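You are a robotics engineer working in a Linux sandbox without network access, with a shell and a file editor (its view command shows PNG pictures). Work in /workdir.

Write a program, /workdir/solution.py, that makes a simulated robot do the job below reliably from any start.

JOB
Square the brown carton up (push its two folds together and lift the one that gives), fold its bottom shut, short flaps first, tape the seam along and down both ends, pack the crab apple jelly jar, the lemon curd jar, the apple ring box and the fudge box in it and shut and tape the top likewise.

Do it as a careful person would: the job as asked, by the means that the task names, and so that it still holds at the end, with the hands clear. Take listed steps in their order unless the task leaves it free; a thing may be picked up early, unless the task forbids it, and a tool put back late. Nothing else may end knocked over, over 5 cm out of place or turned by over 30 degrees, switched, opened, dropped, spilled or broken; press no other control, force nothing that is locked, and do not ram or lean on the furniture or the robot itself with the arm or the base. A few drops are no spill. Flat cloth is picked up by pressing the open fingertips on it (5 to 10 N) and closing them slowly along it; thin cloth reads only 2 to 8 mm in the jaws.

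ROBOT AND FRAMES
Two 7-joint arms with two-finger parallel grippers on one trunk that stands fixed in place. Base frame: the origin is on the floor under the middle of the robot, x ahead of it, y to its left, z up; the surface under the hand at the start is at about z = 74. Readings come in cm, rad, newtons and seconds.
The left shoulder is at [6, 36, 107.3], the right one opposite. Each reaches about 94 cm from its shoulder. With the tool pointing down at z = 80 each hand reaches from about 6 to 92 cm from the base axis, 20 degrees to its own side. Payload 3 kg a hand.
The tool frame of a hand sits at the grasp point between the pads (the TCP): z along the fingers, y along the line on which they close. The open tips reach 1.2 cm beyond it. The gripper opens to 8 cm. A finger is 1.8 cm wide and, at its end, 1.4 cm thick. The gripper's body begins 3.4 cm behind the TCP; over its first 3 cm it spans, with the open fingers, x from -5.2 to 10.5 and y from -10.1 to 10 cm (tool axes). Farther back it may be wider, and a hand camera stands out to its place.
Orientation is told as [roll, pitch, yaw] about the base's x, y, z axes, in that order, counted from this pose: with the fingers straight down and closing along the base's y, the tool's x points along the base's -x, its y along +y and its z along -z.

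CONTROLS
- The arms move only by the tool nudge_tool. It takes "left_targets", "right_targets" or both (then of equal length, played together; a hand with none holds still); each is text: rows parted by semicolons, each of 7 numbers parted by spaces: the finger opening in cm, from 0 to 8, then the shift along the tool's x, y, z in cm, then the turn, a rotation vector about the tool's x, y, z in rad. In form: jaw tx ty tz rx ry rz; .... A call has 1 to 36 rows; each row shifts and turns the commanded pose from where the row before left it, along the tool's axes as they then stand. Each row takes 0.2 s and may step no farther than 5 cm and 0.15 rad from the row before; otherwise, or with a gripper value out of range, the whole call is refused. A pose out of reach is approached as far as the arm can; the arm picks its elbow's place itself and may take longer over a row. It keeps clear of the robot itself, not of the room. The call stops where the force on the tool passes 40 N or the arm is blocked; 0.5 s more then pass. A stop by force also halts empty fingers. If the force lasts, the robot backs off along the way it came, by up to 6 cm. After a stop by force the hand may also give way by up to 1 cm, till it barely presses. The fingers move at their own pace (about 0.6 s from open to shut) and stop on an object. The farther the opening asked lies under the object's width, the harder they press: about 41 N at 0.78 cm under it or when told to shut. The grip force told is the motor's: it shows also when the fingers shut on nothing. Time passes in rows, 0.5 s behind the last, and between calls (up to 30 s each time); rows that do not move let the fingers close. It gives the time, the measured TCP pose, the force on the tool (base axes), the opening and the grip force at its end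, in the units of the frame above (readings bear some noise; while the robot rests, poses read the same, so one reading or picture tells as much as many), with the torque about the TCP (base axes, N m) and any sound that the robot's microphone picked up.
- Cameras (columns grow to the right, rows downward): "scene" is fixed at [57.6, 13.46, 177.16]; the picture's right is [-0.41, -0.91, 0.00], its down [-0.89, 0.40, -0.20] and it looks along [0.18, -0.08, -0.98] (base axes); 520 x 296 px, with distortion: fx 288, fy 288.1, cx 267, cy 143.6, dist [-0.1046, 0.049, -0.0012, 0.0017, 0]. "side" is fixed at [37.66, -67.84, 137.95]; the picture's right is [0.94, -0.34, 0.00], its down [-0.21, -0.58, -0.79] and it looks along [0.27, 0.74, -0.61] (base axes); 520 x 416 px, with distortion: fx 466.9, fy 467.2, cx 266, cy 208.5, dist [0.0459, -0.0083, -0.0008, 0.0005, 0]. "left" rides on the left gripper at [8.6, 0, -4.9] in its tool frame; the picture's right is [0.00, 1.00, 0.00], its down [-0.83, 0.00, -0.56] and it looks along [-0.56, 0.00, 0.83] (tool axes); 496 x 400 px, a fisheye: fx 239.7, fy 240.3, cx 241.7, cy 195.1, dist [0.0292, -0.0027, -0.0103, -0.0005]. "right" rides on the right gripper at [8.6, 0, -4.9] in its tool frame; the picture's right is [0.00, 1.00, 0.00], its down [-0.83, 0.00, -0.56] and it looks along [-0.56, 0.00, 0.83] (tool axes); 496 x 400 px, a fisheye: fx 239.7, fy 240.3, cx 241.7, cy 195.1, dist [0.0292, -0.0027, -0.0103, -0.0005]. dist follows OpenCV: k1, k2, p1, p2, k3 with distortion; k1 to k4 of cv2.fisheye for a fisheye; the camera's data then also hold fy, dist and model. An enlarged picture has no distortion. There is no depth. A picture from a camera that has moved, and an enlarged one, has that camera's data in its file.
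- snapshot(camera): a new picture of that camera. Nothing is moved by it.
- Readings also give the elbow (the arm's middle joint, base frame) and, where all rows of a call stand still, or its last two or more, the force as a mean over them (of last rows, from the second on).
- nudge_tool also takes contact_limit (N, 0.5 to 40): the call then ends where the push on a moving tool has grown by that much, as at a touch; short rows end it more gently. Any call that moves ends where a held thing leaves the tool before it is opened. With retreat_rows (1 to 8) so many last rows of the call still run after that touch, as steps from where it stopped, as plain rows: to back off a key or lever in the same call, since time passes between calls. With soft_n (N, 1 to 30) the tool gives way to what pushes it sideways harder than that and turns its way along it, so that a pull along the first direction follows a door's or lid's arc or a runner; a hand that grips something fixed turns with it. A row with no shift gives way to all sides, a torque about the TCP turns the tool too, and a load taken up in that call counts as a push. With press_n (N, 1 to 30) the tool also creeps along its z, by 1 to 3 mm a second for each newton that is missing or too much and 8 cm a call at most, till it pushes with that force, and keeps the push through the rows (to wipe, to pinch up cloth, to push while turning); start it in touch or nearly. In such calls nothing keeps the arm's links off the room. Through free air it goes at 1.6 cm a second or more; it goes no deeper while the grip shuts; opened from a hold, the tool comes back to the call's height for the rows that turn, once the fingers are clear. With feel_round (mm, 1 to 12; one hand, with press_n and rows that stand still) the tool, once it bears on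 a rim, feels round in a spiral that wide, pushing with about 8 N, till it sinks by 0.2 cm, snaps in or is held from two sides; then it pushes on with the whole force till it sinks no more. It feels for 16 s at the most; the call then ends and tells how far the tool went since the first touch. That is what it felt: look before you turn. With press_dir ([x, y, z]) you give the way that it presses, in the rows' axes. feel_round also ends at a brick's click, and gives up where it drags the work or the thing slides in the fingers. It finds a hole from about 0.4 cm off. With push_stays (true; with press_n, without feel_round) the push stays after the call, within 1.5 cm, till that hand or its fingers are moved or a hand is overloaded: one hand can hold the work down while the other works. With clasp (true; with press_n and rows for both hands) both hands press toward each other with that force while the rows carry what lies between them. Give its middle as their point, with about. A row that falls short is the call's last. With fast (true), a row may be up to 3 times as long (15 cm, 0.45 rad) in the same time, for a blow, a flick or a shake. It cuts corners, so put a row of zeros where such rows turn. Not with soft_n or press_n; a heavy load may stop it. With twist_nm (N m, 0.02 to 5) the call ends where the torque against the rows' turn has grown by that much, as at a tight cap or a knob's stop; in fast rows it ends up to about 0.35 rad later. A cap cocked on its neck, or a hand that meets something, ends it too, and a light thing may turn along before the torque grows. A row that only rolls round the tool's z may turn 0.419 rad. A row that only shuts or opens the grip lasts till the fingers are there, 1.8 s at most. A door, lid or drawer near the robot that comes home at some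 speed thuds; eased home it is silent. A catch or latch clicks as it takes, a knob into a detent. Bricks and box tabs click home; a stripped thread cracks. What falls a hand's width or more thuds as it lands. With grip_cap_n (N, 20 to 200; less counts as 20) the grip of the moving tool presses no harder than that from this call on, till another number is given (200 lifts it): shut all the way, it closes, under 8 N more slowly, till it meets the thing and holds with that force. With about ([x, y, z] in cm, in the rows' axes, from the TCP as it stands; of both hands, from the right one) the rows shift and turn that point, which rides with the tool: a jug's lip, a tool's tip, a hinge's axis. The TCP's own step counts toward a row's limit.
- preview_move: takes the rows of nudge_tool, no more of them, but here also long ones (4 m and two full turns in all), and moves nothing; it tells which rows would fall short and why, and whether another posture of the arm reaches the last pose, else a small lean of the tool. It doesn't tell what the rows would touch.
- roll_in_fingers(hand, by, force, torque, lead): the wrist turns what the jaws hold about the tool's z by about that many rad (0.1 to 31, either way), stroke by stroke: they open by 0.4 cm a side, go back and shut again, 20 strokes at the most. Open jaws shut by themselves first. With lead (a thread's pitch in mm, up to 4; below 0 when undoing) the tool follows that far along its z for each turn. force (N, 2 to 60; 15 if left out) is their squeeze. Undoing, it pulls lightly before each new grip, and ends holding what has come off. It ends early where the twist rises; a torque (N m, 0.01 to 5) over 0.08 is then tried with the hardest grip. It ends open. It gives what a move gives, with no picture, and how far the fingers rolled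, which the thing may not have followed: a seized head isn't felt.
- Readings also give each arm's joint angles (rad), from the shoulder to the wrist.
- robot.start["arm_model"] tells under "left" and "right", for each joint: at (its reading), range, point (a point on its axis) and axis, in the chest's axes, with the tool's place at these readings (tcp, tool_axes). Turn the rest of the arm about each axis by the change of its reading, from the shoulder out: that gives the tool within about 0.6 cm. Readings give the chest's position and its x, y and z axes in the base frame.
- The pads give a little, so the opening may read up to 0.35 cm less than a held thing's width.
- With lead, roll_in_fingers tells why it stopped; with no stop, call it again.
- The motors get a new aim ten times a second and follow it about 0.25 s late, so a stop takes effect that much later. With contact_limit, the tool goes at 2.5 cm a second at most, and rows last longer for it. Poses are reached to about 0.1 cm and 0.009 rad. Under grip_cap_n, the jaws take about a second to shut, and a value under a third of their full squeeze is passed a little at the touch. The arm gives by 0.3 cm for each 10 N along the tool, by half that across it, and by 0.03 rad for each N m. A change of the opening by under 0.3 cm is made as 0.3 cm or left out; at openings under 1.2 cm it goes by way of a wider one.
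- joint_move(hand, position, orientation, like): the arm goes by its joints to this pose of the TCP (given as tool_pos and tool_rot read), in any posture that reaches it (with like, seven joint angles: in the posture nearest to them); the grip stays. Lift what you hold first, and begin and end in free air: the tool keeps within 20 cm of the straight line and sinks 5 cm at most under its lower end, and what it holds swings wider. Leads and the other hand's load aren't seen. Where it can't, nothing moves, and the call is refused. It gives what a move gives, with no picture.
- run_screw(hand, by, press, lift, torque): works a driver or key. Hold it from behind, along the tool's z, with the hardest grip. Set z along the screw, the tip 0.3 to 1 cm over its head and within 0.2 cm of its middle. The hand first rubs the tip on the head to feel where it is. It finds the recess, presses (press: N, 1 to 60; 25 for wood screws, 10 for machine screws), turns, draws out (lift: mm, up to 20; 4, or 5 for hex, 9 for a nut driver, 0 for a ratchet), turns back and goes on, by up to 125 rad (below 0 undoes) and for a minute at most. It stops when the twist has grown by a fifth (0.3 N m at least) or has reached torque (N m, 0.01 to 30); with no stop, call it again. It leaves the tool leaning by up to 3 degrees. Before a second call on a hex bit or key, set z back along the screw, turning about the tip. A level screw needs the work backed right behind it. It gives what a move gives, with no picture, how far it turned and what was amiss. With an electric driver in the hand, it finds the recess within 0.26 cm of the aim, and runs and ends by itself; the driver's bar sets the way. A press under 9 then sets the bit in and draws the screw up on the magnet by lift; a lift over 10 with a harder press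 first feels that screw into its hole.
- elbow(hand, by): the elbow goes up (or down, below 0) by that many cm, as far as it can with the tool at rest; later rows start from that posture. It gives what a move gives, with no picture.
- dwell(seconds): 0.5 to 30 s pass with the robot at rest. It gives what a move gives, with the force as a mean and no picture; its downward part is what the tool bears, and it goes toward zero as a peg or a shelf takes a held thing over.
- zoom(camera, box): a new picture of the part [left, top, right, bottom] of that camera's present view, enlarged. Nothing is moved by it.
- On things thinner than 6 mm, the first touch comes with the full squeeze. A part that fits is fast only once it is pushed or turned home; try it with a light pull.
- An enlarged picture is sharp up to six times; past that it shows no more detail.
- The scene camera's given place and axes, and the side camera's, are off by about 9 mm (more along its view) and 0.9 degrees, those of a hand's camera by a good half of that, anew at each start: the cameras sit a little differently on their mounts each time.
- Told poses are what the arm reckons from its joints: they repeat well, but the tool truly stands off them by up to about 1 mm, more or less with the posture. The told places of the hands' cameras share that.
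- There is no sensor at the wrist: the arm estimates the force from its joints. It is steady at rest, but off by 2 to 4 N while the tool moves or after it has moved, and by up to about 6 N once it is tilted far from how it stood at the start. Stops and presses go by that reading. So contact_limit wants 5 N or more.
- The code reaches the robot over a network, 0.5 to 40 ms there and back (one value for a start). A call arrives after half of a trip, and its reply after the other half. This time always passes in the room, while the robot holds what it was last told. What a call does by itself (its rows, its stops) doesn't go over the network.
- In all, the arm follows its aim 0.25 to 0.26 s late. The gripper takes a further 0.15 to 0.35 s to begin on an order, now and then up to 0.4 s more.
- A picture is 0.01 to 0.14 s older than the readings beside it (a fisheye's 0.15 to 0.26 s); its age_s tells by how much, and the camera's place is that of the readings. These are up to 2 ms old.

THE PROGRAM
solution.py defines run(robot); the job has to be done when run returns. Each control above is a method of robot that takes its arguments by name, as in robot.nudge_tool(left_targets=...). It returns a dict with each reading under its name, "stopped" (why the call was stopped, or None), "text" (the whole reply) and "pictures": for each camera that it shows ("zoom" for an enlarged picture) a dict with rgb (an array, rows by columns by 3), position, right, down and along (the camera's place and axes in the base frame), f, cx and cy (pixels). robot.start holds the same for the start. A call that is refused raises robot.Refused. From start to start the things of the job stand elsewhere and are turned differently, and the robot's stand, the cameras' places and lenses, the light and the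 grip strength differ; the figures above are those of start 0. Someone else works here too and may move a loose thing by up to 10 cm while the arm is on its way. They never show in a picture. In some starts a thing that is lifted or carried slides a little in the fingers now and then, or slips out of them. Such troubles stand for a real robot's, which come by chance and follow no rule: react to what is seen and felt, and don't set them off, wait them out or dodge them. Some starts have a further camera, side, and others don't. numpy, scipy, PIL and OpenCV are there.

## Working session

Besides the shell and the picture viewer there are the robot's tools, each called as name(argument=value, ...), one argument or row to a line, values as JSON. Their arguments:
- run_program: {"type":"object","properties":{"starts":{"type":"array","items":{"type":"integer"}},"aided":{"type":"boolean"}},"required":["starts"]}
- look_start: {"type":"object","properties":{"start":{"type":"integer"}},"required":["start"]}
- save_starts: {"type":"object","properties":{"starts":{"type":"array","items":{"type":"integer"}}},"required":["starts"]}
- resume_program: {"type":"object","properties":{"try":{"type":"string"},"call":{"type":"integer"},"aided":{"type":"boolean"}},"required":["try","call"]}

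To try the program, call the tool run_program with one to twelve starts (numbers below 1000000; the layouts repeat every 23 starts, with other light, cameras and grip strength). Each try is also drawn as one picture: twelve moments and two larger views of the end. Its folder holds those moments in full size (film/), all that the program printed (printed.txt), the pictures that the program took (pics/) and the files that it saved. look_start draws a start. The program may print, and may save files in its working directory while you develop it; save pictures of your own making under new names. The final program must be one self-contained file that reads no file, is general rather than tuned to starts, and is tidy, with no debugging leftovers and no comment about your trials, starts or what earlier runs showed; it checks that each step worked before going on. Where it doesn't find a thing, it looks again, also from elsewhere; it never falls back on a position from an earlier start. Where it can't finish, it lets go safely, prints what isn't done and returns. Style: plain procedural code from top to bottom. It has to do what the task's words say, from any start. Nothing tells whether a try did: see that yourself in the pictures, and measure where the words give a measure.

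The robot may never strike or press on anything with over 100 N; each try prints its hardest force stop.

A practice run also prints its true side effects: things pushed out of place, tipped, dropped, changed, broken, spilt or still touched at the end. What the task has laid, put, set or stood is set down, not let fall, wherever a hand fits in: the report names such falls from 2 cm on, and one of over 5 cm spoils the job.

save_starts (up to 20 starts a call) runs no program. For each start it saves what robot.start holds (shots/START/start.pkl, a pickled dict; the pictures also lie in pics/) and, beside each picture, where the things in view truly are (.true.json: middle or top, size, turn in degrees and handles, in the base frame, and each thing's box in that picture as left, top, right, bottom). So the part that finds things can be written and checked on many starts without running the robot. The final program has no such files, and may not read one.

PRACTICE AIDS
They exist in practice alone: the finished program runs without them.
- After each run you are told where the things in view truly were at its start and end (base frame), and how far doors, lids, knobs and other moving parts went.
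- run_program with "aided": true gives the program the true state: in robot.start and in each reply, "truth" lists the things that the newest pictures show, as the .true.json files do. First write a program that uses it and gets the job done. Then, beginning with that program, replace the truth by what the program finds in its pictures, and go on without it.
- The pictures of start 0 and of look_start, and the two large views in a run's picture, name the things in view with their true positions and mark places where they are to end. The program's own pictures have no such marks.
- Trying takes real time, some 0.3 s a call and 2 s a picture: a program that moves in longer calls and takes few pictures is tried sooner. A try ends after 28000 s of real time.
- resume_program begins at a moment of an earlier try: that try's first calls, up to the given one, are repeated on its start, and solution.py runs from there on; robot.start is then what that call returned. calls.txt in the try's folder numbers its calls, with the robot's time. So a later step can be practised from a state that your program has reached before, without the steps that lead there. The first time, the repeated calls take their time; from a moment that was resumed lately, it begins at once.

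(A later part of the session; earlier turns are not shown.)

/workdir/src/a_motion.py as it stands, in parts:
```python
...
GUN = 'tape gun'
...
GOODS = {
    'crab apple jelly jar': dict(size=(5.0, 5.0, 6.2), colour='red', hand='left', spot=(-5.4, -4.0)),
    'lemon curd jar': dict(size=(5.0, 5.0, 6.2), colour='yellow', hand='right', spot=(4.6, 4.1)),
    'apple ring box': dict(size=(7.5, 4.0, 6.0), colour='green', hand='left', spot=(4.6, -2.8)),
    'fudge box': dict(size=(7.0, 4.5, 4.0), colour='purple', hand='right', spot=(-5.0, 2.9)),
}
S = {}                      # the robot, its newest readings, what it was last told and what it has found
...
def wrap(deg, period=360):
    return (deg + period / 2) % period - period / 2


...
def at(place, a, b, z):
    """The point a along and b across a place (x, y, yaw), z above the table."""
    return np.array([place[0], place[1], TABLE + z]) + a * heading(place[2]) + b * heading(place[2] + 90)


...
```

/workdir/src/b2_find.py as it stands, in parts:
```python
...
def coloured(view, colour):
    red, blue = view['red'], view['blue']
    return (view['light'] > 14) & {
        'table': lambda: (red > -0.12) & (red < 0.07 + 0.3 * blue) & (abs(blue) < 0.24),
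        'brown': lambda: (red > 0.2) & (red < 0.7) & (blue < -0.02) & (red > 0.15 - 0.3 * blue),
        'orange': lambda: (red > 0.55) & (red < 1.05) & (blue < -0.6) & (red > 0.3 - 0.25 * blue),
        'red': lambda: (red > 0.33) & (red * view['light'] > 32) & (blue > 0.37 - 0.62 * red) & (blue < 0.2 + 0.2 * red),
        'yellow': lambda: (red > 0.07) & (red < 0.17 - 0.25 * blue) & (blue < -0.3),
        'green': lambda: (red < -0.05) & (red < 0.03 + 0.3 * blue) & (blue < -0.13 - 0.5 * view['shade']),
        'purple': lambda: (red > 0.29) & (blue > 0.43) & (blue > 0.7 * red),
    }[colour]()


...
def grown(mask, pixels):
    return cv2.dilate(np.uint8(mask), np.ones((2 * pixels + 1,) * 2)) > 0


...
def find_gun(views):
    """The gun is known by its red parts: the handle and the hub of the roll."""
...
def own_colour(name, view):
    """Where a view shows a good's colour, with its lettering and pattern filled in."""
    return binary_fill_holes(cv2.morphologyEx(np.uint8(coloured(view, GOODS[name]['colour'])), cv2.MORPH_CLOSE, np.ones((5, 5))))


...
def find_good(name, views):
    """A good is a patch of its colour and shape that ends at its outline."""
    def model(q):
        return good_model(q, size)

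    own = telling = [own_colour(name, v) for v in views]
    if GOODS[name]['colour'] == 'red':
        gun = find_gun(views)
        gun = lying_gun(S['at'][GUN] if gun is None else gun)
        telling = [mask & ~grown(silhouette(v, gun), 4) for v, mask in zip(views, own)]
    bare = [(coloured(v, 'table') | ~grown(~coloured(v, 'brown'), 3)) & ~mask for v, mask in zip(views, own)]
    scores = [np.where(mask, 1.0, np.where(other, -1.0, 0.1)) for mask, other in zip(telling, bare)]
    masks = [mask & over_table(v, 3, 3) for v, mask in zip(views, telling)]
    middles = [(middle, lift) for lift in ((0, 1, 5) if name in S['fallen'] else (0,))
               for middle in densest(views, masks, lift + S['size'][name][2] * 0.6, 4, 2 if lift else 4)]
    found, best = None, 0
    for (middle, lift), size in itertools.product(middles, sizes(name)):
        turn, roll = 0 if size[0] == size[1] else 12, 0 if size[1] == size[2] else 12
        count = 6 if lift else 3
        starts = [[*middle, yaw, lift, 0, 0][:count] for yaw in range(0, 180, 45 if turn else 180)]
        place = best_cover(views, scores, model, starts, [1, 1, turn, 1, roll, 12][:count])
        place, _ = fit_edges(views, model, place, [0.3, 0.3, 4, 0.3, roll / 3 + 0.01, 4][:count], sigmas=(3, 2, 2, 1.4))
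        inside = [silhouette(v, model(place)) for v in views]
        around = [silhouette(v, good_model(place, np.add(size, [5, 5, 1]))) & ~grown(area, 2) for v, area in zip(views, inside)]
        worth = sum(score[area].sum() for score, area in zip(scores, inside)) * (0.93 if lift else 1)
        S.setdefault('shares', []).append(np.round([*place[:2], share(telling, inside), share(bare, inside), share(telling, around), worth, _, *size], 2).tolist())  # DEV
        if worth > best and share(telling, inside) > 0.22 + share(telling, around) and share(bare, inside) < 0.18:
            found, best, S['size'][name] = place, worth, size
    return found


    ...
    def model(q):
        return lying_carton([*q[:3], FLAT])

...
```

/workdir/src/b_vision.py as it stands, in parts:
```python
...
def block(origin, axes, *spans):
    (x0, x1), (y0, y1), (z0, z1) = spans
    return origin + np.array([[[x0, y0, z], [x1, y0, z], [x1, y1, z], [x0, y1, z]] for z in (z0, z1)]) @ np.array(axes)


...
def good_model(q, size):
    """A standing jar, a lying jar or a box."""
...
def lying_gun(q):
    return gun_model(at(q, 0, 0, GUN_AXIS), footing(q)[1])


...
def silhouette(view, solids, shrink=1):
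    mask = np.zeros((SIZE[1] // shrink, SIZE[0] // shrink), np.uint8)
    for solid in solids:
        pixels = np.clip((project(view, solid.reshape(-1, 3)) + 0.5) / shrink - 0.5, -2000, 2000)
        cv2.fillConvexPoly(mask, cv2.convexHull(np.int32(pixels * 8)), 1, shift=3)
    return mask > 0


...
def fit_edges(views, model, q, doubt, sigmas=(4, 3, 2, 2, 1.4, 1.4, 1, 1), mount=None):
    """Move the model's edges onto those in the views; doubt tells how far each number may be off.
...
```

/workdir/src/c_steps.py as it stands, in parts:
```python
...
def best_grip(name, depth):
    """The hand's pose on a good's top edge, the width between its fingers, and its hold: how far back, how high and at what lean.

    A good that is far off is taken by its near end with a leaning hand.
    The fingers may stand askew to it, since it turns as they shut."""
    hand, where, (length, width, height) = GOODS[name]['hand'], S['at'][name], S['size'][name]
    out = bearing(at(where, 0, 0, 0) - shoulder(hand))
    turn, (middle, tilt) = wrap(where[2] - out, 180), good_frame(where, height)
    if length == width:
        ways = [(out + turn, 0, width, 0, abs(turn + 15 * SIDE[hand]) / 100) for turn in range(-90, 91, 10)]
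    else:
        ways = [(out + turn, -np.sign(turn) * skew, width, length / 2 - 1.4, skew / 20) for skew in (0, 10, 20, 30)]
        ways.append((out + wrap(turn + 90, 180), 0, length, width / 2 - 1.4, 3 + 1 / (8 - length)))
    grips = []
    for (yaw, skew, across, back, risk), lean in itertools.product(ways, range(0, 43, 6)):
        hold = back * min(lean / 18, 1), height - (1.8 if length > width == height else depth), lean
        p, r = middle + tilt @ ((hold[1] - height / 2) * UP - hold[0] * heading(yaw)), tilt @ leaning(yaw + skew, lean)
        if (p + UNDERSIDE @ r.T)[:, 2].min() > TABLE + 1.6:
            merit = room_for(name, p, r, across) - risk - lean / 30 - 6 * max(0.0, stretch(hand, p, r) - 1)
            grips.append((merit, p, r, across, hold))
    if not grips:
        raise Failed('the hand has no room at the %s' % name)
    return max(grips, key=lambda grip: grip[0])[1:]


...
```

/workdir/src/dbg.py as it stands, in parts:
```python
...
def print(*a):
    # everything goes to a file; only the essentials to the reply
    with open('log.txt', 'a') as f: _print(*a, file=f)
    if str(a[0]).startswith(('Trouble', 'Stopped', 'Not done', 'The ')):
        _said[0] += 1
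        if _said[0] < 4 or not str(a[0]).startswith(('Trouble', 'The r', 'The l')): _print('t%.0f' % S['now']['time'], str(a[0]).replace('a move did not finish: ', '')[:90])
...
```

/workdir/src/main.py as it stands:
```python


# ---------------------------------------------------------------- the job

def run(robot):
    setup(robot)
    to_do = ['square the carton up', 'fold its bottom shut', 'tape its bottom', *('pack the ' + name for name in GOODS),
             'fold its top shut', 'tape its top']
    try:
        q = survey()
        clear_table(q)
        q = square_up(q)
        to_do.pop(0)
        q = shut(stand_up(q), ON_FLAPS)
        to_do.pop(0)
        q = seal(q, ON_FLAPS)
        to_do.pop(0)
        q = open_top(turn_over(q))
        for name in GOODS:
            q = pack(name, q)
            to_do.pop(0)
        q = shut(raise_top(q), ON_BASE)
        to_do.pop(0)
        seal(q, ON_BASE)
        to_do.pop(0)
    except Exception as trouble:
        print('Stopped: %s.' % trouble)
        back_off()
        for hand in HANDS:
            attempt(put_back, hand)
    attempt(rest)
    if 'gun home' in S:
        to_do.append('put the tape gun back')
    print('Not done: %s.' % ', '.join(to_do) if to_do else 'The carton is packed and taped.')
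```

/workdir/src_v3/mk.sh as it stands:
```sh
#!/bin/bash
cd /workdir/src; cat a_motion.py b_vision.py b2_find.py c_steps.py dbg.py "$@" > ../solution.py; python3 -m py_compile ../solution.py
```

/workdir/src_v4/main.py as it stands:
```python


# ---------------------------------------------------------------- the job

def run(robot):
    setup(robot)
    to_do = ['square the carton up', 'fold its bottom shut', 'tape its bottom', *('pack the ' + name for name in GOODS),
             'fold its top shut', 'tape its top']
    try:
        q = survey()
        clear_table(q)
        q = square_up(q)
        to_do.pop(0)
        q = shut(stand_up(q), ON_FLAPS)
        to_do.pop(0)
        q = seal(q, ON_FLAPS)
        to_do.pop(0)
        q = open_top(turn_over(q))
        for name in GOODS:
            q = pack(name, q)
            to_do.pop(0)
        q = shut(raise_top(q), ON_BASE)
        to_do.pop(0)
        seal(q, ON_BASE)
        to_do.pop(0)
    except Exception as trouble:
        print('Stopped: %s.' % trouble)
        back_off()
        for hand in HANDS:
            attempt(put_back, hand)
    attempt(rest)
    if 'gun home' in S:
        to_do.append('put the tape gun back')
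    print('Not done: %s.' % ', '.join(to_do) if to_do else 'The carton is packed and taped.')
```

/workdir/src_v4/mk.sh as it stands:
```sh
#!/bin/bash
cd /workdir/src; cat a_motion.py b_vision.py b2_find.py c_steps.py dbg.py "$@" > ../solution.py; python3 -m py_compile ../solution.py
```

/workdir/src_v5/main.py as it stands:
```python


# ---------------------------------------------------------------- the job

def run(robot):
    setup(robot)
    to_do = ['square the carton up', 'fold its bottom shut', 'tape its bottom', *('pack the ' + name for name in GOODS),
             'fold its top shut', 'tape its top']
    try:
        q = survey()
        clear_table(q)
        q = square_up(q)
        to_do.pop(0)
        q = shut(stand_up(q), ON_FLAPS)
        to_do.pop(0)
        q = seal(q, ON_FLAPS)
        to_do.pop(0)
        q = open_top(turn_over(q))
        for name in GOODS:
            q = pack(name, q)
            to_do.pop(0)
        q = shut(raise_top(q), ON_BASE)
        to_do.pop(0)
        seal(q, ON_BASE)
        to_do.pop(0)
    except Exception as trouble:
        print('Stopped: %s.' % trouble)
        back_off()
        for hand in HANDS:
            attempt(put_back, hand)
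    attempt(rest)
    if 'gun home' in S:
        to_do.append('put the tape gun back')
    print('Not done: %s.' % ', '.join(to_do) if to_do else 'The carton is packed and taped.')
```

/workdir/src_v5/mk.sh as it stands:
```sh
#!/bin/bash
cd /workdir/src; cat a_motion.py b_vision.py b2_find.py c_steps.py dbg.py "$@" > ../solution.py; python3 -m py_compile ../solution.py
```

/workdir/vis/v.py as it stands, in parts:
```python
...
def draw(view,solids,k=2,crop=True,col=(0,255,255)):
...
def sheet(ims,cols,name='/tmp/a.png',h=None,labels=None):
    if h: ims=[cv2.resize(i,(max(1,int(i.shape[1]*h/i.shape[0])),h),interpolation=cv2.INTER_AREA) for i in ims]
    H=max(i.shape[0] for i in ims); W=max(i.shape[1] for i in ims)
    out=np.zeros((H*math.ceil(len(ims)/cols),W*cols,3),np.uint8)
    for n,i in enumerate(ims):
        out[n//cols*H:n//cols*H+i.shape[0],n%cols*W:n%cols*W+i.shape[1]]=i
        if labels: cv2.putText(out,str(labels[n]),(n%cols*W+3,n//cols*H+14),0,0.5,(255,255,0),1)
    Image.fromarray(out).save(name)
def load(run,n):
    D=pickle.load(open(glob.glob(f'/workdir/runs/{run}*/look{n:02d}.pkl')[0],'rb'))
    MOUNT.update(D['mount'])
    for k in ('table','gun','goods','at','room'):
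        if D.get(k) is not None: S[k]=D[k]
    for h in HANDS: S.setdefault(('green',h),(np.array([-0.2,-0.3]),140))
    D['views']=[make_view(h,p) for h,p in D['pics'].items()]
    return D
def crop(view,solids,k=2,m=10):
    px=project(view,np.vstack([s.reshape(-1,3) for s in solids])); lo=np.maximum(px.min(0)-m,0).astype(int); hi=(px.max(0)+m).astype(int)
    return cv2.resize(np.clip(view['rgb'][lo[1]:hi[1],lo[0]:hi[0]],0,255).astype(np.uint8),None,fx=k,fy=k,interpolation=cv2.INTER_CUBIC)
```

```bash
cd /workdir/vis; cat > t50.py <<'E'
exec(open('v.py').read())
ims=[];lab=[]
for n in (40,41,42):
    D=load('091_start205',n)
    g=D['truth'].get('crab apple jelly jar'); print(n,D['time'],g and {k:g[k] for k in g if k in('centre','tilt','yaw','size')}, D['at'].get(GUN))
    for v in D['views']:
        ims.append(crop(v,[block(at([68,45,0],0,0,0),np.eye(3),(-14,14),(-14,14),(0,6))],k=2)); lab.append(n)
sheet(ims,3,h=420,labels=lab)
E
python3 t50.py; grep -n "crab" ../runs/091_start211/log.txt | cut -c1-190 | head -20
```

```text
40 285.0 {'centre': [63.5, 27.0, 76.5], 'size': [5.0, 5.0, 6.2], 'yaw': -86.0, 'tilt': 90} [62.74 42.17 -3.  ]
41 305.8 {'centre': [71.5, 45.2, 82.0], 'size': [5.0, 5.0, 6.2], 'yaw': -108.0, 'tilt': 85} [62.74 42.17 -3.  ]
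42 309.6 {'centre': [71.5, 45.2, 82.0], 'size': [5.0, 5.0, 6.2], 'yaw': -108.0, 'tilt': 85} [62.74 42.17 -3.  ]
4:look 3 t11 crab apple jelly jar [62.4, 26.1, 0.0] err [0.1, 0.1, 0.0]  
12:look 5 t40 crab apple jelly jar [62.4, 26.0, -0.0] err [0.1, -0.0, 0.0]  
13:shut on crab apple jelly jar 5.0 lean 0 yaw -30 t45 l F[-2, 0, 1] d[-0.02, 0.02, 0.07] g4.93 r F[2, 0, 0] d[-0.07, -0.01, 0.0] g8.00 
14:picked crab apple jelly jar t46 l F[0, 0, -1] d[-0.05, 0.08, 0.02] g4.93 r F[2, 0, 0] d[-0.04, -0.0, -0.03] g8.00 
15:DROP crab apple jelly jar 18.883793801679165 5.36359200832708 8
16:look 8 t70 crab apple jelly jar [87.5, 45.6, 32.8] err [-0.7, -0.6, 0.0] tilt 90 z 2.5 size (6.2, 5.0, 5.0) 
17:look 11 t83 crab apple jelly jar [88.4, 46.3, 28.9] err [0.2, 0.1, 0.0] tilt 90 z 2.5 size (6.2, 5.0, 5.0) 
18:look 12 t88 crab apple jelly jar [88.5, 46.2, 28.8] err [0.3, 0.0, 0.0] tilt 90 z 2.5 
19:shut on crab apple jelly jar 5.0 lean 12 yaw -1 t93 l F[0, 0, 0] d[0.02, 0.08, 0.03] g6.34 r F[1, 0, 0] d[-0.03, 0.03, 0.03] g8.00 
20:Trouble: the crab apple jelly jar is not between the fingers
21:look 15 t111 crab apple jelly jar [88.3, 46.6, 27.4] err [0.2, 0.0, 0.0] tilt 90 z 2.5 size (6.2, 5.0, 5.0) 
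22:look 16 t118 crab apple jelly jar [88.4, 46.6, 28.3] err [0.3, -0.0, 0.0] tilt 90 z 2.5 
23:shut on crab apple jelly jar 5.0 lean 12 yaw -2 t123 l F[-1, 1, 2] d[0.06, -0.05, 0.03] g6.34 r F[1, 2, -1] d[-0.01, -0.05, -0.02] g8.00 
24:Trouble: the crab apple jelly jar is not between the fingers
25:look 19 t141 crab apple jelly jar [88.6, 46.0, 27.0] err [0.2, 0.1, 0.0] tilt 90 z 2.5 size (6.2, 5.0, 5.0) 
26:look 20 t147 crab apple jelly jar [88.7, 45.9, 27.4] err [0.3, 0.0, 0.0] tilt 90 z 2.5 
27:shut on crab apple jelly jar 5.0 lean 12 yaw -3 t152 l F[-1, 0, 2] d[0.02, 0.04, -0.01] g6.34 r F[1, 0, 0] d[0.0, -0.0, 0.03] g8.00 
28:Trouble: the crab apple jelly jar is not between the fingers
29:LOST crab apple jelly jar
```

View /tmp/a.png

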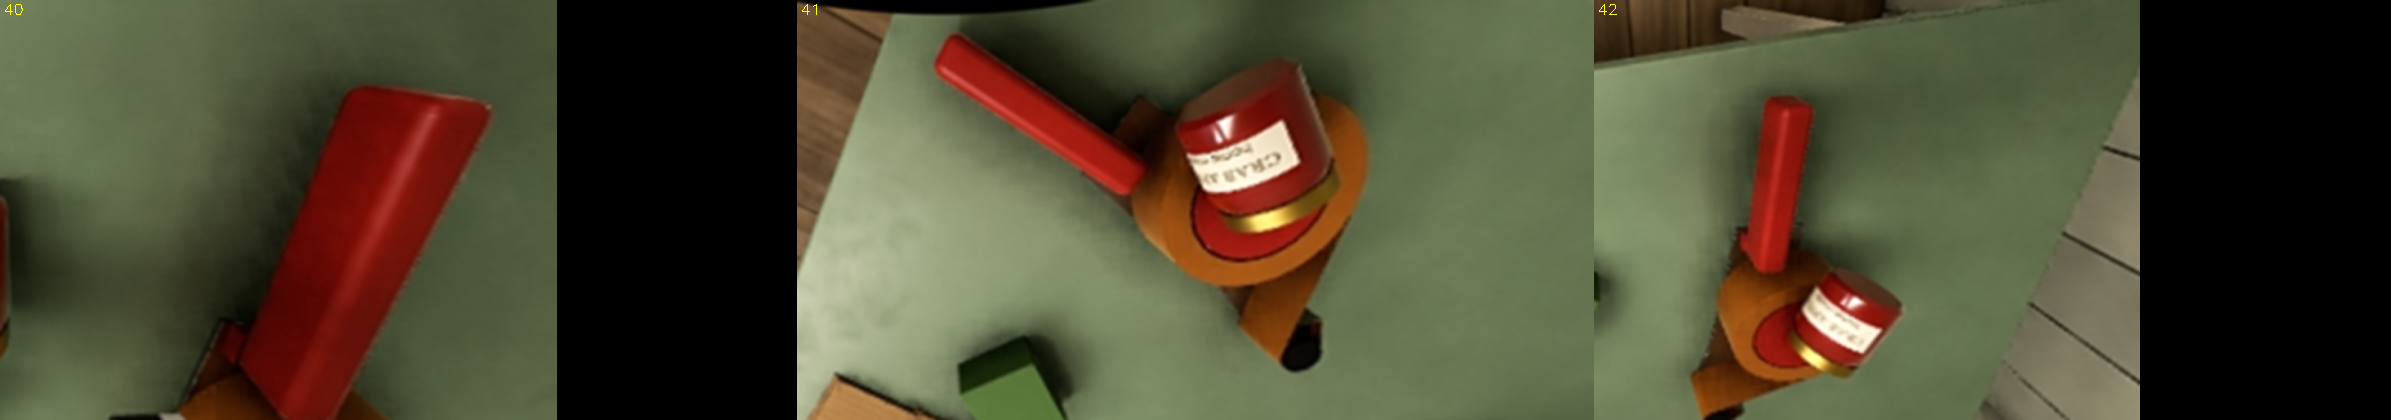

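```bash
cd /workdir/vis; cat > t51.py <<'E'
exec(open('v.py').read())
ims=[];lab=[]
for n in (9,10,11,12):
    D=load('091_start211',n)
    g=D['truth'].get('crab apple jelly jar'); print(n,D['time'],g and {k:g[k] for k in g if k in('centre','tilt','yaw','size')})
    for v in D['views']:
        im=draw(v,good_model([88.4,46.3,28.9],(6.2,5,5)),k=5)
        ims.append(im); lab.append(n)
sheet(ims,4,h=330,labels=lab)
E
python3 t51.py
```

```text
9 75.2 {'centre': [88.2, 46.2, 76.5], 'size': [5.0, 5.0, 6.2], 'yaw': -63.0, 'tilt': 90}
10 78.9 {'centre': [88.2, 46.2, 76.5], 'size': [5.0, 5.0, 6.2], 'yaw': -63.0, 'tilt': 90}
11 82.7 {'centre': [88.2, 46.2, 76.5], 'size': [5.0, 5.0, 6.2], 'yaw': -63.0, 'tilt': 90}
12 88.3 {'centre': [88.2, 46.2, 76.5], 'size': [5.0, 5.0, 6.2], 'yaw': -63.0, 'tilt': 90}
```

View /tmp/a.png

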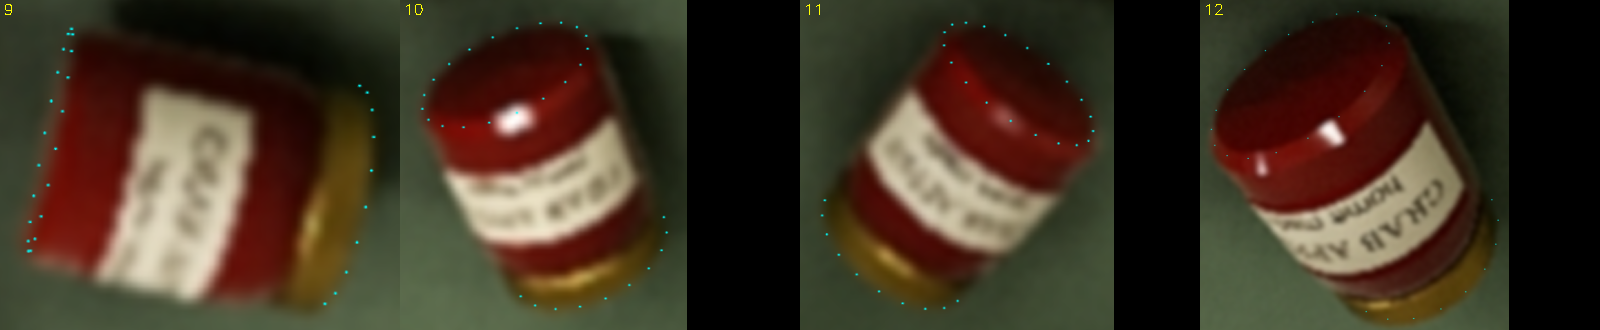

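```bash
cd /workdir; cat vis/t31.py | head -40; cat vis/reg.py | head -60
```

```text
from v import *
ims=[];labs=[]
for a in sys.argv[1:]:
    run,n=a.split(':'); D=load(run,int(n)); q,h=D['found'],D['hinge']
    for v in D['views']:
        ims.append(crop(v,upright_carton(q,h),k=2)); labs.append(a)
sheet(ims,4,h=300,labels=labs)
# regression of find_gun / find_good on all dumps
from v import *
def truth_of(T,name):
    g=T.get('red tape gun' if name==GUN else name)
    if not g: return None
    return np.array([*g['handles'][0][:2],g['yaw']]) if name==GUN else np.array([*g['centre'][:2],g['yaw']])
def test(tag,views,T,names):
    out=[]
    for name in names:
        S['shares']=[]
        q=find_gun(views) if name==GUN else find_good(name,views); t=truth_of(T,name)
        if name==GUN and q is not None: S['at'][GUN]=q
        e=None if q is None or t is None else q-t
        if e is not None: e[2]=wrap(e[2],180) if 'jar' not in name else 0
        out.append('%s %s %s%s'%(name[:4],'NONE' if q is None else '?' if e is None else round(np.hypot(*e[:2]),1),'' if name==GUN else (str([x[2:] for x in S['shares'] if t is not None and math.dist(x[:2],t[:2])<2][:1])+' other '+str([x for x in S['shares'] if t is not None and math.dist(x[:2],t[:2])>2 and x[2]-x[4]>0.1])),' !!!' if e is not None and (np.hypot(*e[:2])>0.7 or abs(e[2])>6) else ''))
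    print(tag,' | '.join(out),flush=True)
for arg in sys.argv[1:]:
    run,what=arg.split(':')
    for w in what.split(','):
        if w[0]=='r':
            ns=range(int(w[1:]),int(w[1:])+3); T={}; views=[]
            for n in ns: D=load(run,n); T.update(D['truth']); views+=D['views']
            if ns[0]==1: load(run,4)
            S.setdefault('at',{})
            test(run+' '+w,views,T,[GUN,*GOODS])
        else:
            n=int(w.rstrip('gfacl')); D=load(run,n)
            k=w[-1] if not w[-1].isdigit() else D['kind'][0]
            test(run+' '+w,D['views'],D['truth'],[{'g':GUN,**{g[0]:g for g in GOODS}}[k]])
```

```bash
cd /workdir; python3 - <<'E'
import re
p='src/b2_find.py'; s=open(p).read()
old=s[s.index("    own = telling = [own_colour"):s.index("    bare = [(coloured(v, 'table')")]
new="""    own, gun_parts = [own_colour(name, v) for v in views], []
    if GOODS[name]['colour'] == 'red':
        gun = find_gun(views)
        gun_parts = lying_gun(S['at'][GUN] if gun is None else gun)[:2]
    clear = [~grown(silhouette(v, gun_parts), 4) for v in views]
    telling = [mask & area for mask, area in zip(own, clear)]
"""
s=s.replace(old,new)
s=s.replace("""        inside = [silhouette(v, model(place)) for v in views]
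        around = [silhouette(v, good_model(place, np.add(size, [5, 5, 1]))) & ~grown(area, 2) for v, area in zip(views, inside)]
""","""        inside = [silhouette(v, model(place)) & area for v, area in zip(views, clear)]
        around = [silhouette(v, good_model(place, np.add(size, [5, 5, 1]))) & ~grown(area, 2) for v, area in zip(views, inside)]
""")
open(p,'w').write(s)
p='src/c_steps.py'; s=open(p).read()
s=s.replace("""        ways = [(out + turn, -np.sign(turn) * skew, width, length / 2 - 1.4, skew / 20) for skew in (0, 10, 20, 30)]""",
"""        skews = (0, 8, 16) if width == height else (0, 10, 20, 30)
        ways = [(out + turn, -np.sign(turn) * skew, width, length / 2 - 1.4, skew / 20) for skew in skews]""")
open(p,'w').write(s)
E
cd vis; cat > t52.py <<'E'
exec(open('v.py').read())
def case(run,ns,name):
    views=[];T={}
    for n in ns:
        D=load(run,n); views+=D['views']; T.update(D['truth'])
    S['size']={n:g['size'] for n,g in GOODS.items()}; S['fallen']={name}; S['shares']=[]
    t0=time.time(); q=find_good(name,views); g=T.get(name)
    print(run,ns,None if q is None else np.round(q,1),S['size'][name],'| true',g and (g['centre'],g['yaw'],g.get('tilt')),'%.1fs'%(time.time()-t0))
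    for x in sorted(S['shares'],key=lambda x:-x[5])[:3]: print('    ',x)
    return views,q
if __name__=='__main__':
    C='crab apple jelly jar'
    ims=[]
    for run,ns,name in (('091_start205',(41,42,43),C),('091_start205',(44,45,46),C),('091_start205',(25,26,27),C),('091_start205',(5,6,7),'apple ring box'),('091_start205',(8,9,10),'apple ring box'),('091_start211',(6,7,8),C)):
        views,q=case(run,ns,name)
        if q is not None and ns[0] in(41,5): ims+=[draw(v,good_model(q,S['size'][name]),k=4) for v in views]
    sheet(ims,3,h=250)
E
python3 t52.py
```

```text
091_start205 (41, 42, 43) [ 71.1  45.   71.3   5.    0.  -44.5] (6.2, 5.0, 5.0) | true ([71.5, 45.2, 82.0], -108.0, 85) 1.1s
     [71.13, 44.95, 0.51, 0.01, 0.0, 3102.11, 0.51, 6.2, 5.0, 5.0]
     [71.3, 44.82, 0.53, 0.01, 0.0, 3081.56, 0.45, 5.0, 5.0, 6.2]
     [71.72, 45.56, 0.5, 0.03, 0.0, 2894.25, 0.55, 6.2, 5.0, 5.0]
091_start205 (44, 45, 46) [73.1 46.6 58.8] (6.2, 5.0, 5.0) | true ([71.5, 45.2, 82.0], -108.0, 85) 1.9s
     [73.08, 46.62, 0.35, 0.0, 0.0, 447.1, 0.62, 6.2, 5.0, 5.0]
     [73.61, 46.91, 0.37, 0.0, 0.0, 424.0, 0.55, 5.0, 5.0, 6.2]
     [72.95, 45.99, 0.34, 0.0, 0.0, 423.62, 0.57, 6.2, 5.0, 5.0]
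091_start205 (25, 26, 27) [84.1 47.  25.7] (6.2, 5.0, 5.0) | true ([84.8, 47.7, 76.5], -66.0, 90) 1.3s
     [84.1, 47.03, 0.51, 0.01, 0.0, 2504.7, 0.57, 6.2, 5.0, 5.0]
     [82.99, 47.01, 0.5, 0.01, 0.0, 2327.98, 0.56, 6.2, 5.0, 5.0]
     [82.67, 47.32, 0.46, 0.04, 0.0, 2319.1, 0.56, 5.0, 5.0, 6.2]
091_start205 (5, 6, 7) [ 67.   48.3 174.2] (7.5, 6.0, 4.0) | true ([67.0, 50.0, 76.0], -8.0, 90) 1.1s
     [66.96, 48.26, 0.32, 0.01, 0.01, 4008.1, 0.56, 7.5, 6.0, 4.0]
     [66.95, 46.78, 0.29, 0.01, 0.01, 3981.6, 0.49, 7.5, 4.0, 6.0]
     [66.32, 43.55, 0.22, 0.02, 0.01, 3898.19, 0.45, 7.5, 6.0, 4.0]
091_start205 (8, 9, 10) None (7.5, 4.0, 6.0) | true ([67.0, 50.0, 76.0], -8.0, 90) 2.2s
     [67.17, 49.91, 0.32, 0.22, 0.0, 1726.4, 0.84, 7.5, 6.0, 4.0]
     [68.11, 50.38, 0.32, 0.19, 0.04, 1455.92, 0.51, 7.5, 4.0, 6.0]
     [67.8, 50.19, 0.31, 0.21, 0.03, 1452.1, 0.55, 7.5, 6.0, 4.0]
091_start211 (6, 7, 8) [ 86.1  45.3  31.5   0.8   0.  -15.8] (6.2, 5.0, 5.0) | true ([88.2, 46.2, 76.5], -63.0, 90) 1.0s
     [86.1, 45.27, 0.48, 0.02, 0.0, 3080.25, 0.38, 6.2, 5.0, 5.0]
     [86.61, 45.07, 0.52, 0.02, 0.01, 3070.3, 0.38, 6.2, 5.0, 5.0]
     [85.09, 45.07, 0.49, 0.07, 0.01, 2814.4, 0.42, 5.0, 5.0, 6.2]
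```

View /tmp/a.png

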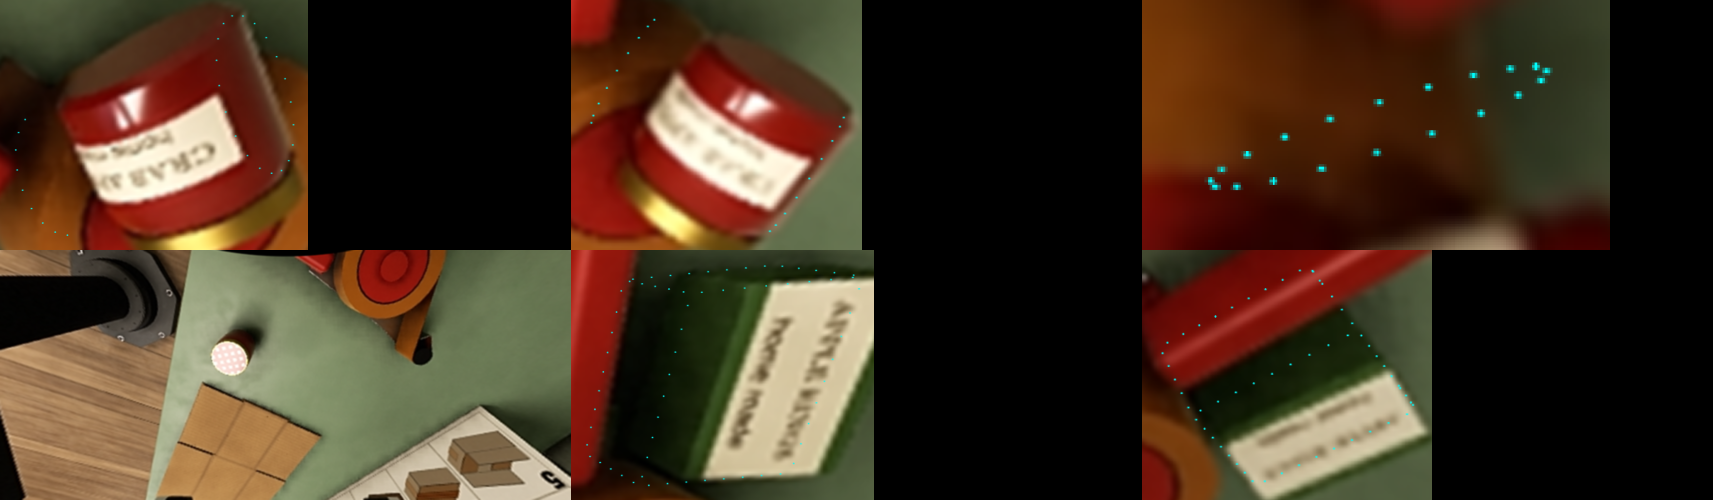

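```bash
cd /workdir/vis; cat > t53.py <<'E'
exec(open('v.py').read())
import random
rows=[]
files=sorted(glob.glob('/workdir/runs/0[6-9]*/look0[123].pkl'))
seen=set()
ims=[];lab=[]
for f in files:
    run=f.split('/')[-2]; st=run.split('start')[1]
    if st in seen or not f.endswith('02.pkl'): continue
    seen.add(st)
    try:
        load(run,1); load(run,4); D=load(run,2)
    except Exception as e: continue
    if not D['truth']: continue
    for v in D['views']:
        out=[]
        for name in GOODS:
            g=D['truth'].get(name)
            if not g: continue
            m=silhouette(v,good_model([*g['centre'][:2],g['yaw']],GOODS[name]['size']))&~grown(~silhouette(v,good_model([*g['centre'][:2],g['yaw']],GOODS[name]['size'])),1)
            if m.sum()<500: continue
            mn=v['rgb'].min(axis=2); sel=m&(mn>0.55*v['light'])&(v['light']>0.7*S['green',v['hand']][1])
            if sel.sum()>60:
                rows.append([list(GOODS).index(name),*np.percentile(v['red'][sel],[15,50,85]),*np.percentile(v['blue'][sel],[15,50,85]),*np.percentile(v['light'][sel]/S['green',v['hand']][1],[15,50,85])])
rows=np.array(rows)
for k in range(4):
    r=rows[rows[:,0]==k]; print(list(GOODS)[k],len(r)); 
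    if len(r): print(np.percentile(r[:,1:],[10,50,90],axis=0))
for run,n,box in (('091_start205',41,None),('091_start205',6,None),('091_start211',11,None)):
    D=load(run,n); v=D['views'][0]; mn=v['rgb'].min(axis=2); sel=(mn>0.7*v['light'])&(v['light']>1.3*S['green','left'][1])
    print(run,n,sel.sum(),np.percentile(v['red'][sel],[15,50,85]),np.percentile(v['blue'][sel],[15,50,85]),S['green','left'])
E
python3 t53.py
```

```text
crab apple jelly jar 67
[[ 0.04  0.18  0.29 -0.03  0.05  0.1   0.82  1.02  1.32]
 [ 0.18  0.25  0.38  0.03  0.12  0.16  0.99  1.32  1.56]
 [ 0.25  0.39  0.56  0.16  0.23  0.26  1.57  1.76  1.87]]
lemon curd jar 60
[[ 0.04  0.1   0.16 -0.24 -0.15 -0.05  0.79  1.12  1.51]
 [ 0.12  0.15  0.19 -0.12 -0.01  0.06  1.13  1.65  1.73]
 [ 0.19  0.21  0.23  0.04  0.23  0.3   1.59  1.89  2.01]]
apple ring box 75
[[-0.11 -0.06 -0.02 -0.27 -0.18 -0.08  0.77  0.88  1.07]
 [-0.05 -0.01  0.04 -0.19 -0.08 -0.03  0.88  1.1   1.28]
 [ 0.13  0.19  0.2   0.01  0.08  0.12  1.08  1.42  1.65]]
fudge box 66
[[0.05 0.28 0.4  0.02 0.4  0.56 0.75 0.8  1.08]
 [0.18 0.38 0.47 0.19 0.52 0.65 0.82 0.99 1.21]
 [0.34 0.5  0.59 0.47 0.68 0.8  0.92 1.17 1.43]]
091_start205 41 25478 [0.04 0.07 0.17] [0.08 0.14 0.19] (array([-0.1 , -0.33], dtype=float32), np.float32(121.19417))
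091_start205 6 28069 [0.03 0.06 0.17] [0.08 0.12 0.15] (array([-0.1 , -0.32], dtype=float32), np.float32(133.18535))
091_start211 11 34355 [0.13 0.16 0.18] [0.11 0.12 0.16] (array([-0.14, -0.31], dtype=float32), np.float32(96.884766))
```

```bash
cd /workdir; python3 - <<'E'
p='src/b2_find.py'; s=open(p).read()
s=s.replace("""        'purple': lambda: (red > 0.29) & (blue > 0.43) & (blue > 0.7 * red),
""","""        'purple': lambda: (red > 0.29) & (blue > 0.43) & (blue > 0.7 * red),
        'cream': lambda: (red > 0.09 + 0.25 * blue) & (red < 0.3) & (blue > -0.05) & (view['shade'] < 0.1),
""")
s=s.replace("""    scores = [np.where(mask, 1.0, np.where(other, -1.0, 0.1)) for mask, other in zip(telling, bare)]
""","""    label = [coloured(v, 'cream') & (name in S['fallen']) for v in views]
    scores = [np.select(kinds, [1.0, 0.8, -1.0], 0.1) for kinds in zip(telling, label, bare)]
""")
open(p,'w').write(s)
E
cd vis; python3 t52.py
```

```text
091_start205 (41, 42, 43) [ 71.5  45.   -0.    3.9 -25.1  -6.2] (5.0, 5.0, 6.2) | true ([71.5, 45.2, 82.0], -108.0, 85) 1.1s
     [71.51, 45.0, 0.53, 0.01, 0.0, 3426.21, 0.45, 5.0, 5.0, 6.2]
     [71.79, 45.2, 0.55, 0.01, 0.0, 3348.65, 0.47, 5.0, 5.0, 6.2]
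     [72.06, 45.06, 0.71, 0.02, 0.0, 3245.14, 0.6, 6.2, 5.0, 5.0]
091_start205 (44, 45, 46) [ 72.9  46.  101.3   1.2   0.  -45.7] (6.2, 5.0, 5.0) | true ([71.5, 45.2, 82.0], -108.0, 85) 1.8s
     [72.87, 45.97, 0.34, 0.0, 0.0, 453.47, 0.56, 6.2, 5.0, 5.0]
     [72.8, 45.95, 0.37, 0.0, 0.0, 444.35, 0.53, 5.0, 5.0, 6.2]
     [73.42, 46.89, 0.36, 0.0, 0.0, 443.6, 0.56, 5.0, 5.0, 6.2]
091_start205 (25, 26, 27) [84.1 47.  25.6] (6.2, 5.0, 5.0) | true ([84.8, 47.7, 76.5], -66.0, 90) 1.2s
     [84.1, 47.04, 0.51, 0.01, 0.0, 2883.8, 0.56, 6.2, 5.0, 5.0]
     [83.2, 47.0, 0.49, 0.01, 0.0, 2685.84, 0.57, 6.2, 5.0, 5.0]
     [82.67, 47.32, 0.46, 0.04, 0.0, 2669.8, 0.56, 5.0, 5.0, 6.2]
091_start205 (5, 6, 7) [67.2 50.1 -8.7] (7.5, 6.0, 4.0) | true ([67.0, 50.0, 76.0], -8.0, 90) 1.0s
     [67.18, 50.07, 0.34, 0.02, 0.0, 7664.2, 0.77, 7.5, 6.0, 4.0]
     [67.08, 49.56, 0.33, 0.02, 0.0, 7064.75, 0.7, 7.5, 6.0, 4.0]
     [66.91, 48.82, 0.31, 0.06, 0.0, 6978.7, 0.62, 7.5, 4.0, 6.0]
091_start205 (8, 9, 10) None (7.5, 4.0, 6.0) | true ([67.0, 50.0, 76.0], -8.0, 90) 2.1s
     [67.17, 49.92, 0.32, 0.22, 0.0, 4721.9, 0.84, 7.5, 6.0, 4.0]
     [67.15, 49.91, 0.32, 0.22, 0.0, 4422.06, 0.84, 7.5, 6.0, 4.0]
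     [67.44, 50.1, 0.32, 0.22, 0.01, 4237.27, 0.62, 7.5, 6.0, 4.0]
091_start211 (6, 7, 8) [ 88.7  46.3 206.9] (6.2, 5.0, 5.0) | true ([88.2, 46.2, 76.5], -63.0, 90) 1.1s
     [88.75, 46.28, 0.51, 0.0, 0.0, 4216.9, 0.72, 6.2, 5.0, 5.0]
     [88.04, 46.1, 0.49, 0.0, 0.0, 3963.01, 0.71, 6.2, 5.0, 5.0]
     [85.93, 45.37, 0.47, 0.07, 0.0, 3783.2, 0.36, 5.0, 5.0, 6.2]
```

View /tmp/a.png

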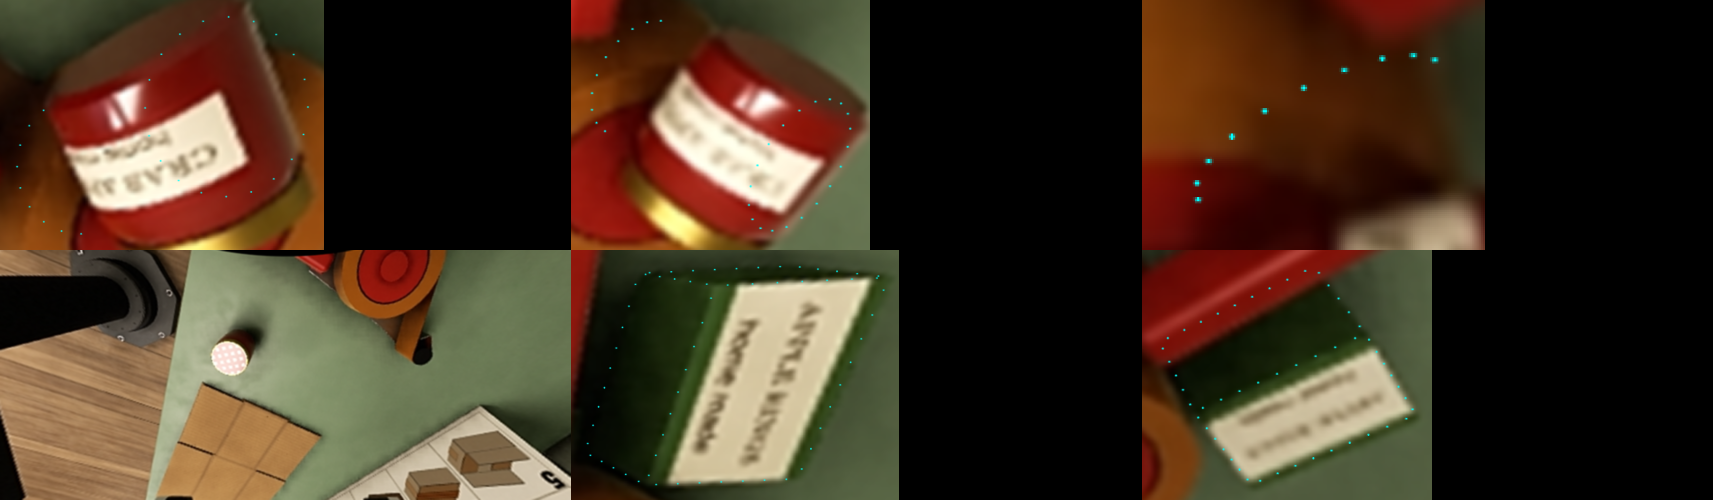

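```bash
cd /workdir; python3 - <<'E'
p='src/b2_find.py'; s=open(p).read()
s=s.replace("""    bare = [(coloured(v, 'table') | ~grown(~coloured(v, 'brown'), 3)) & ~mask for v, mask in zip(views, own)]
    label = [coloured(v, 'cream') & (name in S['fallen']) for v in views]
""","""    label = [coloured(v, 'cream') & (name in S['fallen']) for v in views]
    bare = [(coloured(v, 'table') | ~grown(~coloured(v, 'brown'), 3)) & ~mask & ~pale for v, mask, pale in zip(views, own, label)]
""")
s=s.replace("""        place, _ = fit_edges(views, model, place, [0.3, 0.3, 4, 0.3, roll / 3 + 0.01, 4][:count], sigmas=(3, 2, 2, 1.4))""","""        place, edges = fit_edges(views, model, place, [0.3, 0.3, 4, 0.3, roll / 3 + 0.01, 4][:count], sigmas=(3, 2, 2, 1.4))""")
s=s.replace("""for score, area in zip(scores, inside)) * (0.93 if lift else 1)""","""for score, area in zip(scores, inside)) * (1 + edges) * (0.93 if lift else 1)""")
s=s.replace("worth, _, *size], 2)","worth, edges, *size], 2)")
open(p,'w').write(s)
E
cd vis; python3 t52.py | grep -v "^  "; cat > t54.py <<'E'
exec(open('v.py').read())
ims=[]
for n in (8,9,10):
    D=load('091_start205',n); v=D['views'][0]
    m=good_model([67.1,50,-8],(7.5,6,4))
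    w=dict(v); w['rgb']=np.dstack([coloured(v,'brown')*255,coloured(v,'table')*160,coloured(v,'cream')*255])
    ims+=[crop(v,m,k=4),crop(w,m,k=4)]
sheet(ims,6,h=220)
E
python3 t54.py
```

```text
091_start205 (41, 42, 43) [ 72.1  45.1 143.8   5.7  -0.   16.9] (6.2, 5.0, 5.0) | true ([71.5, 45.2, 82.0], -108.0, 85) 1.3s
091_start205 (44, 45, 46) [70.9 44.8 -0.1  6.  31.1 -0.2] (5.0, 5.0, 6.2) | true ([71.5, 45.2, 82.0], -108.0, 85) 1.9s
091_start205 (25, 26, 27) [84.1 47.  25.6] (6.2, 5.0, 5.0) | true ([84.8, 47.7, 76.5], -66.0, 90) 1.2s
091_start205 (5, 6, 7) [67.2 50.1 -8.7] (7.5, 6.0, 4.0) | true ([67.0, 50.0, 76.0], -8.0, 90) 1.1s
091_start205 (8, 9, 10) None (7.5, 4.0, 6.0) | true ([67.0, 50.0, 76.0], -8.0, 90) 2.2s
091_start211 (6, 7, 8) [ 88.7  46.3 206.9] (6.2, 5.0, 5.0) | true ([88.2, 46.2, 76.5], -63.0, 90) 1.2s
```

View /tmp/a.png

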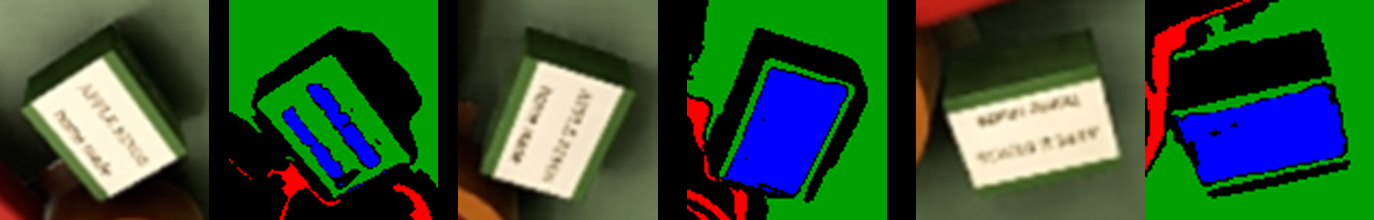

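```bash
cd /workdir; python3 - <<'E'
p='src/b2_find.py'; s=open(p).read()
s=s.replace("""        'cream': lambda: (red > 0.09 + 0.25 * blue) & (red < 0.3) & (blue > -0.05) & (view['shade'] < 0.1),""",
"""        'cream': lambda: ((red > 0.09 + 0.25 * blue) | (view['light'] > 230)) & (red < 0.3) & (blue > -0.05) & (view['shade'] < 0.1),""")
open(p,'w').write(s)
E
cd vis; python3 t52.py | grep -v "^  "; cat > reg2.py <<'E'
# regression of find_good on all ordinary dumps of the given runs
exec(open('v.py').read())
bad=n_all=0; worst=0
for run in sorted(sum([glob.glob('/workdir/runs/%s_*'%r) for r in sys.argv[1:]],[])):
    run=run.split('/')[-1]; S.pop(('green','left'),None); S.pop(('green','right'),None)
    views=[];T={}
    load(run,1); D4=load(run,4)
    for n in (1,2,3):
        D=load(run,n); T.update(D['truth']); views+=D['views']
    load(run,4); cases=[('survey',views,T,n,dict(S['at'])) for n in GOODS]
    for f in sorted(glob.glob(f'/workdir/runs/{run}/look*.pkl')):
        n=int(f.split('look')[1][:-4]); K=pickle.load(open(f,'rb'))
        if n>3 and K.get('kind') in GOODS and not K.get('fallen') and len(K['pics'])==1:
            D=load(run,n); cases.append((n,D['views'],D['truth'],K['kind'],D['at']))
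    for tag,views,T,name,at_ in cases:
        g=T.get(name)
        if not g or g.get('tilt',0)>5: continue
        S['size']={n:g['size'] for n,g in GOODS.items()}; S['fallen']=set(); S['at']=dict(at_); S['shares']=[]
        q=find_good(name,views); n_all+=1
        e=None if q is None else (math.dist(q[:2],g['centre'][:2]),abs(wrap(q[2]-g['yaw'],180))*('box' in name))
        if e is None or e[0]>0.7 or e[1]>6: bad+=1; print(run,tag,name,e,S['shares'][:3],flush=True)
print('cases',n_all,'bad',bad)
E
(python3 reg2.py 080 > /tmp/r1.txt &  python3 reg2.py 067 069 089 > /tmp/r2.txt; wait); cut -c1-300 /tmp/r1.txt /tmp/r2.txt
```

```text
091_start205 (41, 42, 43) [ 72.1  45.1 143.8   5.7  -0.   16.9] (6.2, 5.0, 5.0) | true ([71.5, 45.2, 82.0], -108.0, 85) 1.2s
091_start205 (44, 45, 46) [70.9 44.8 -0.1  6.  31.1 -0.2] (5.0, 5.0, 6.2) | true ([71.5, 45.2, 82.0], -108.0, 85) 1.8s
091_start205 (25, 26, 27) [84.1 47.  25.6] (6.2, 5.0, 5.0) | true ([84.8, 47.7, 76.5], -66.0, 90) 1.1s
091_start205 (5, 6, 7) [67.2 50.1 -8.7] (7.5, 6.0, 4.0) | true ([67.0, 50.0, 76.0], -8.0, 90) 1.1s
091_start205 (8, 9, 10) [67.2 49.9 -8.9] (7.5, 6.0, 4.0) | true ([67.0, 50.0, 76.0], -8.0, 90) 2.3s
091_start211 (6, 7, 8) [ 88.7  46.3 206.9] (6.2, 5.0, 5.0) | true ([88.2, 46.2, 76.5], -63.0, 90) 1.1s
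cases 144 bad 0
067_start118 survey fudge box (0.1261195249209514, np.float64(6.704993120694141)) [[77.42, -34.14, 0.71, 0.11, 0.0, 5807.34, 0.72, 7.0, 4.5, 4.0]]
cases 212 bad 1
```

```bash
cd /workdir
src/mk.sh main.py
```

```text
(no output)
```

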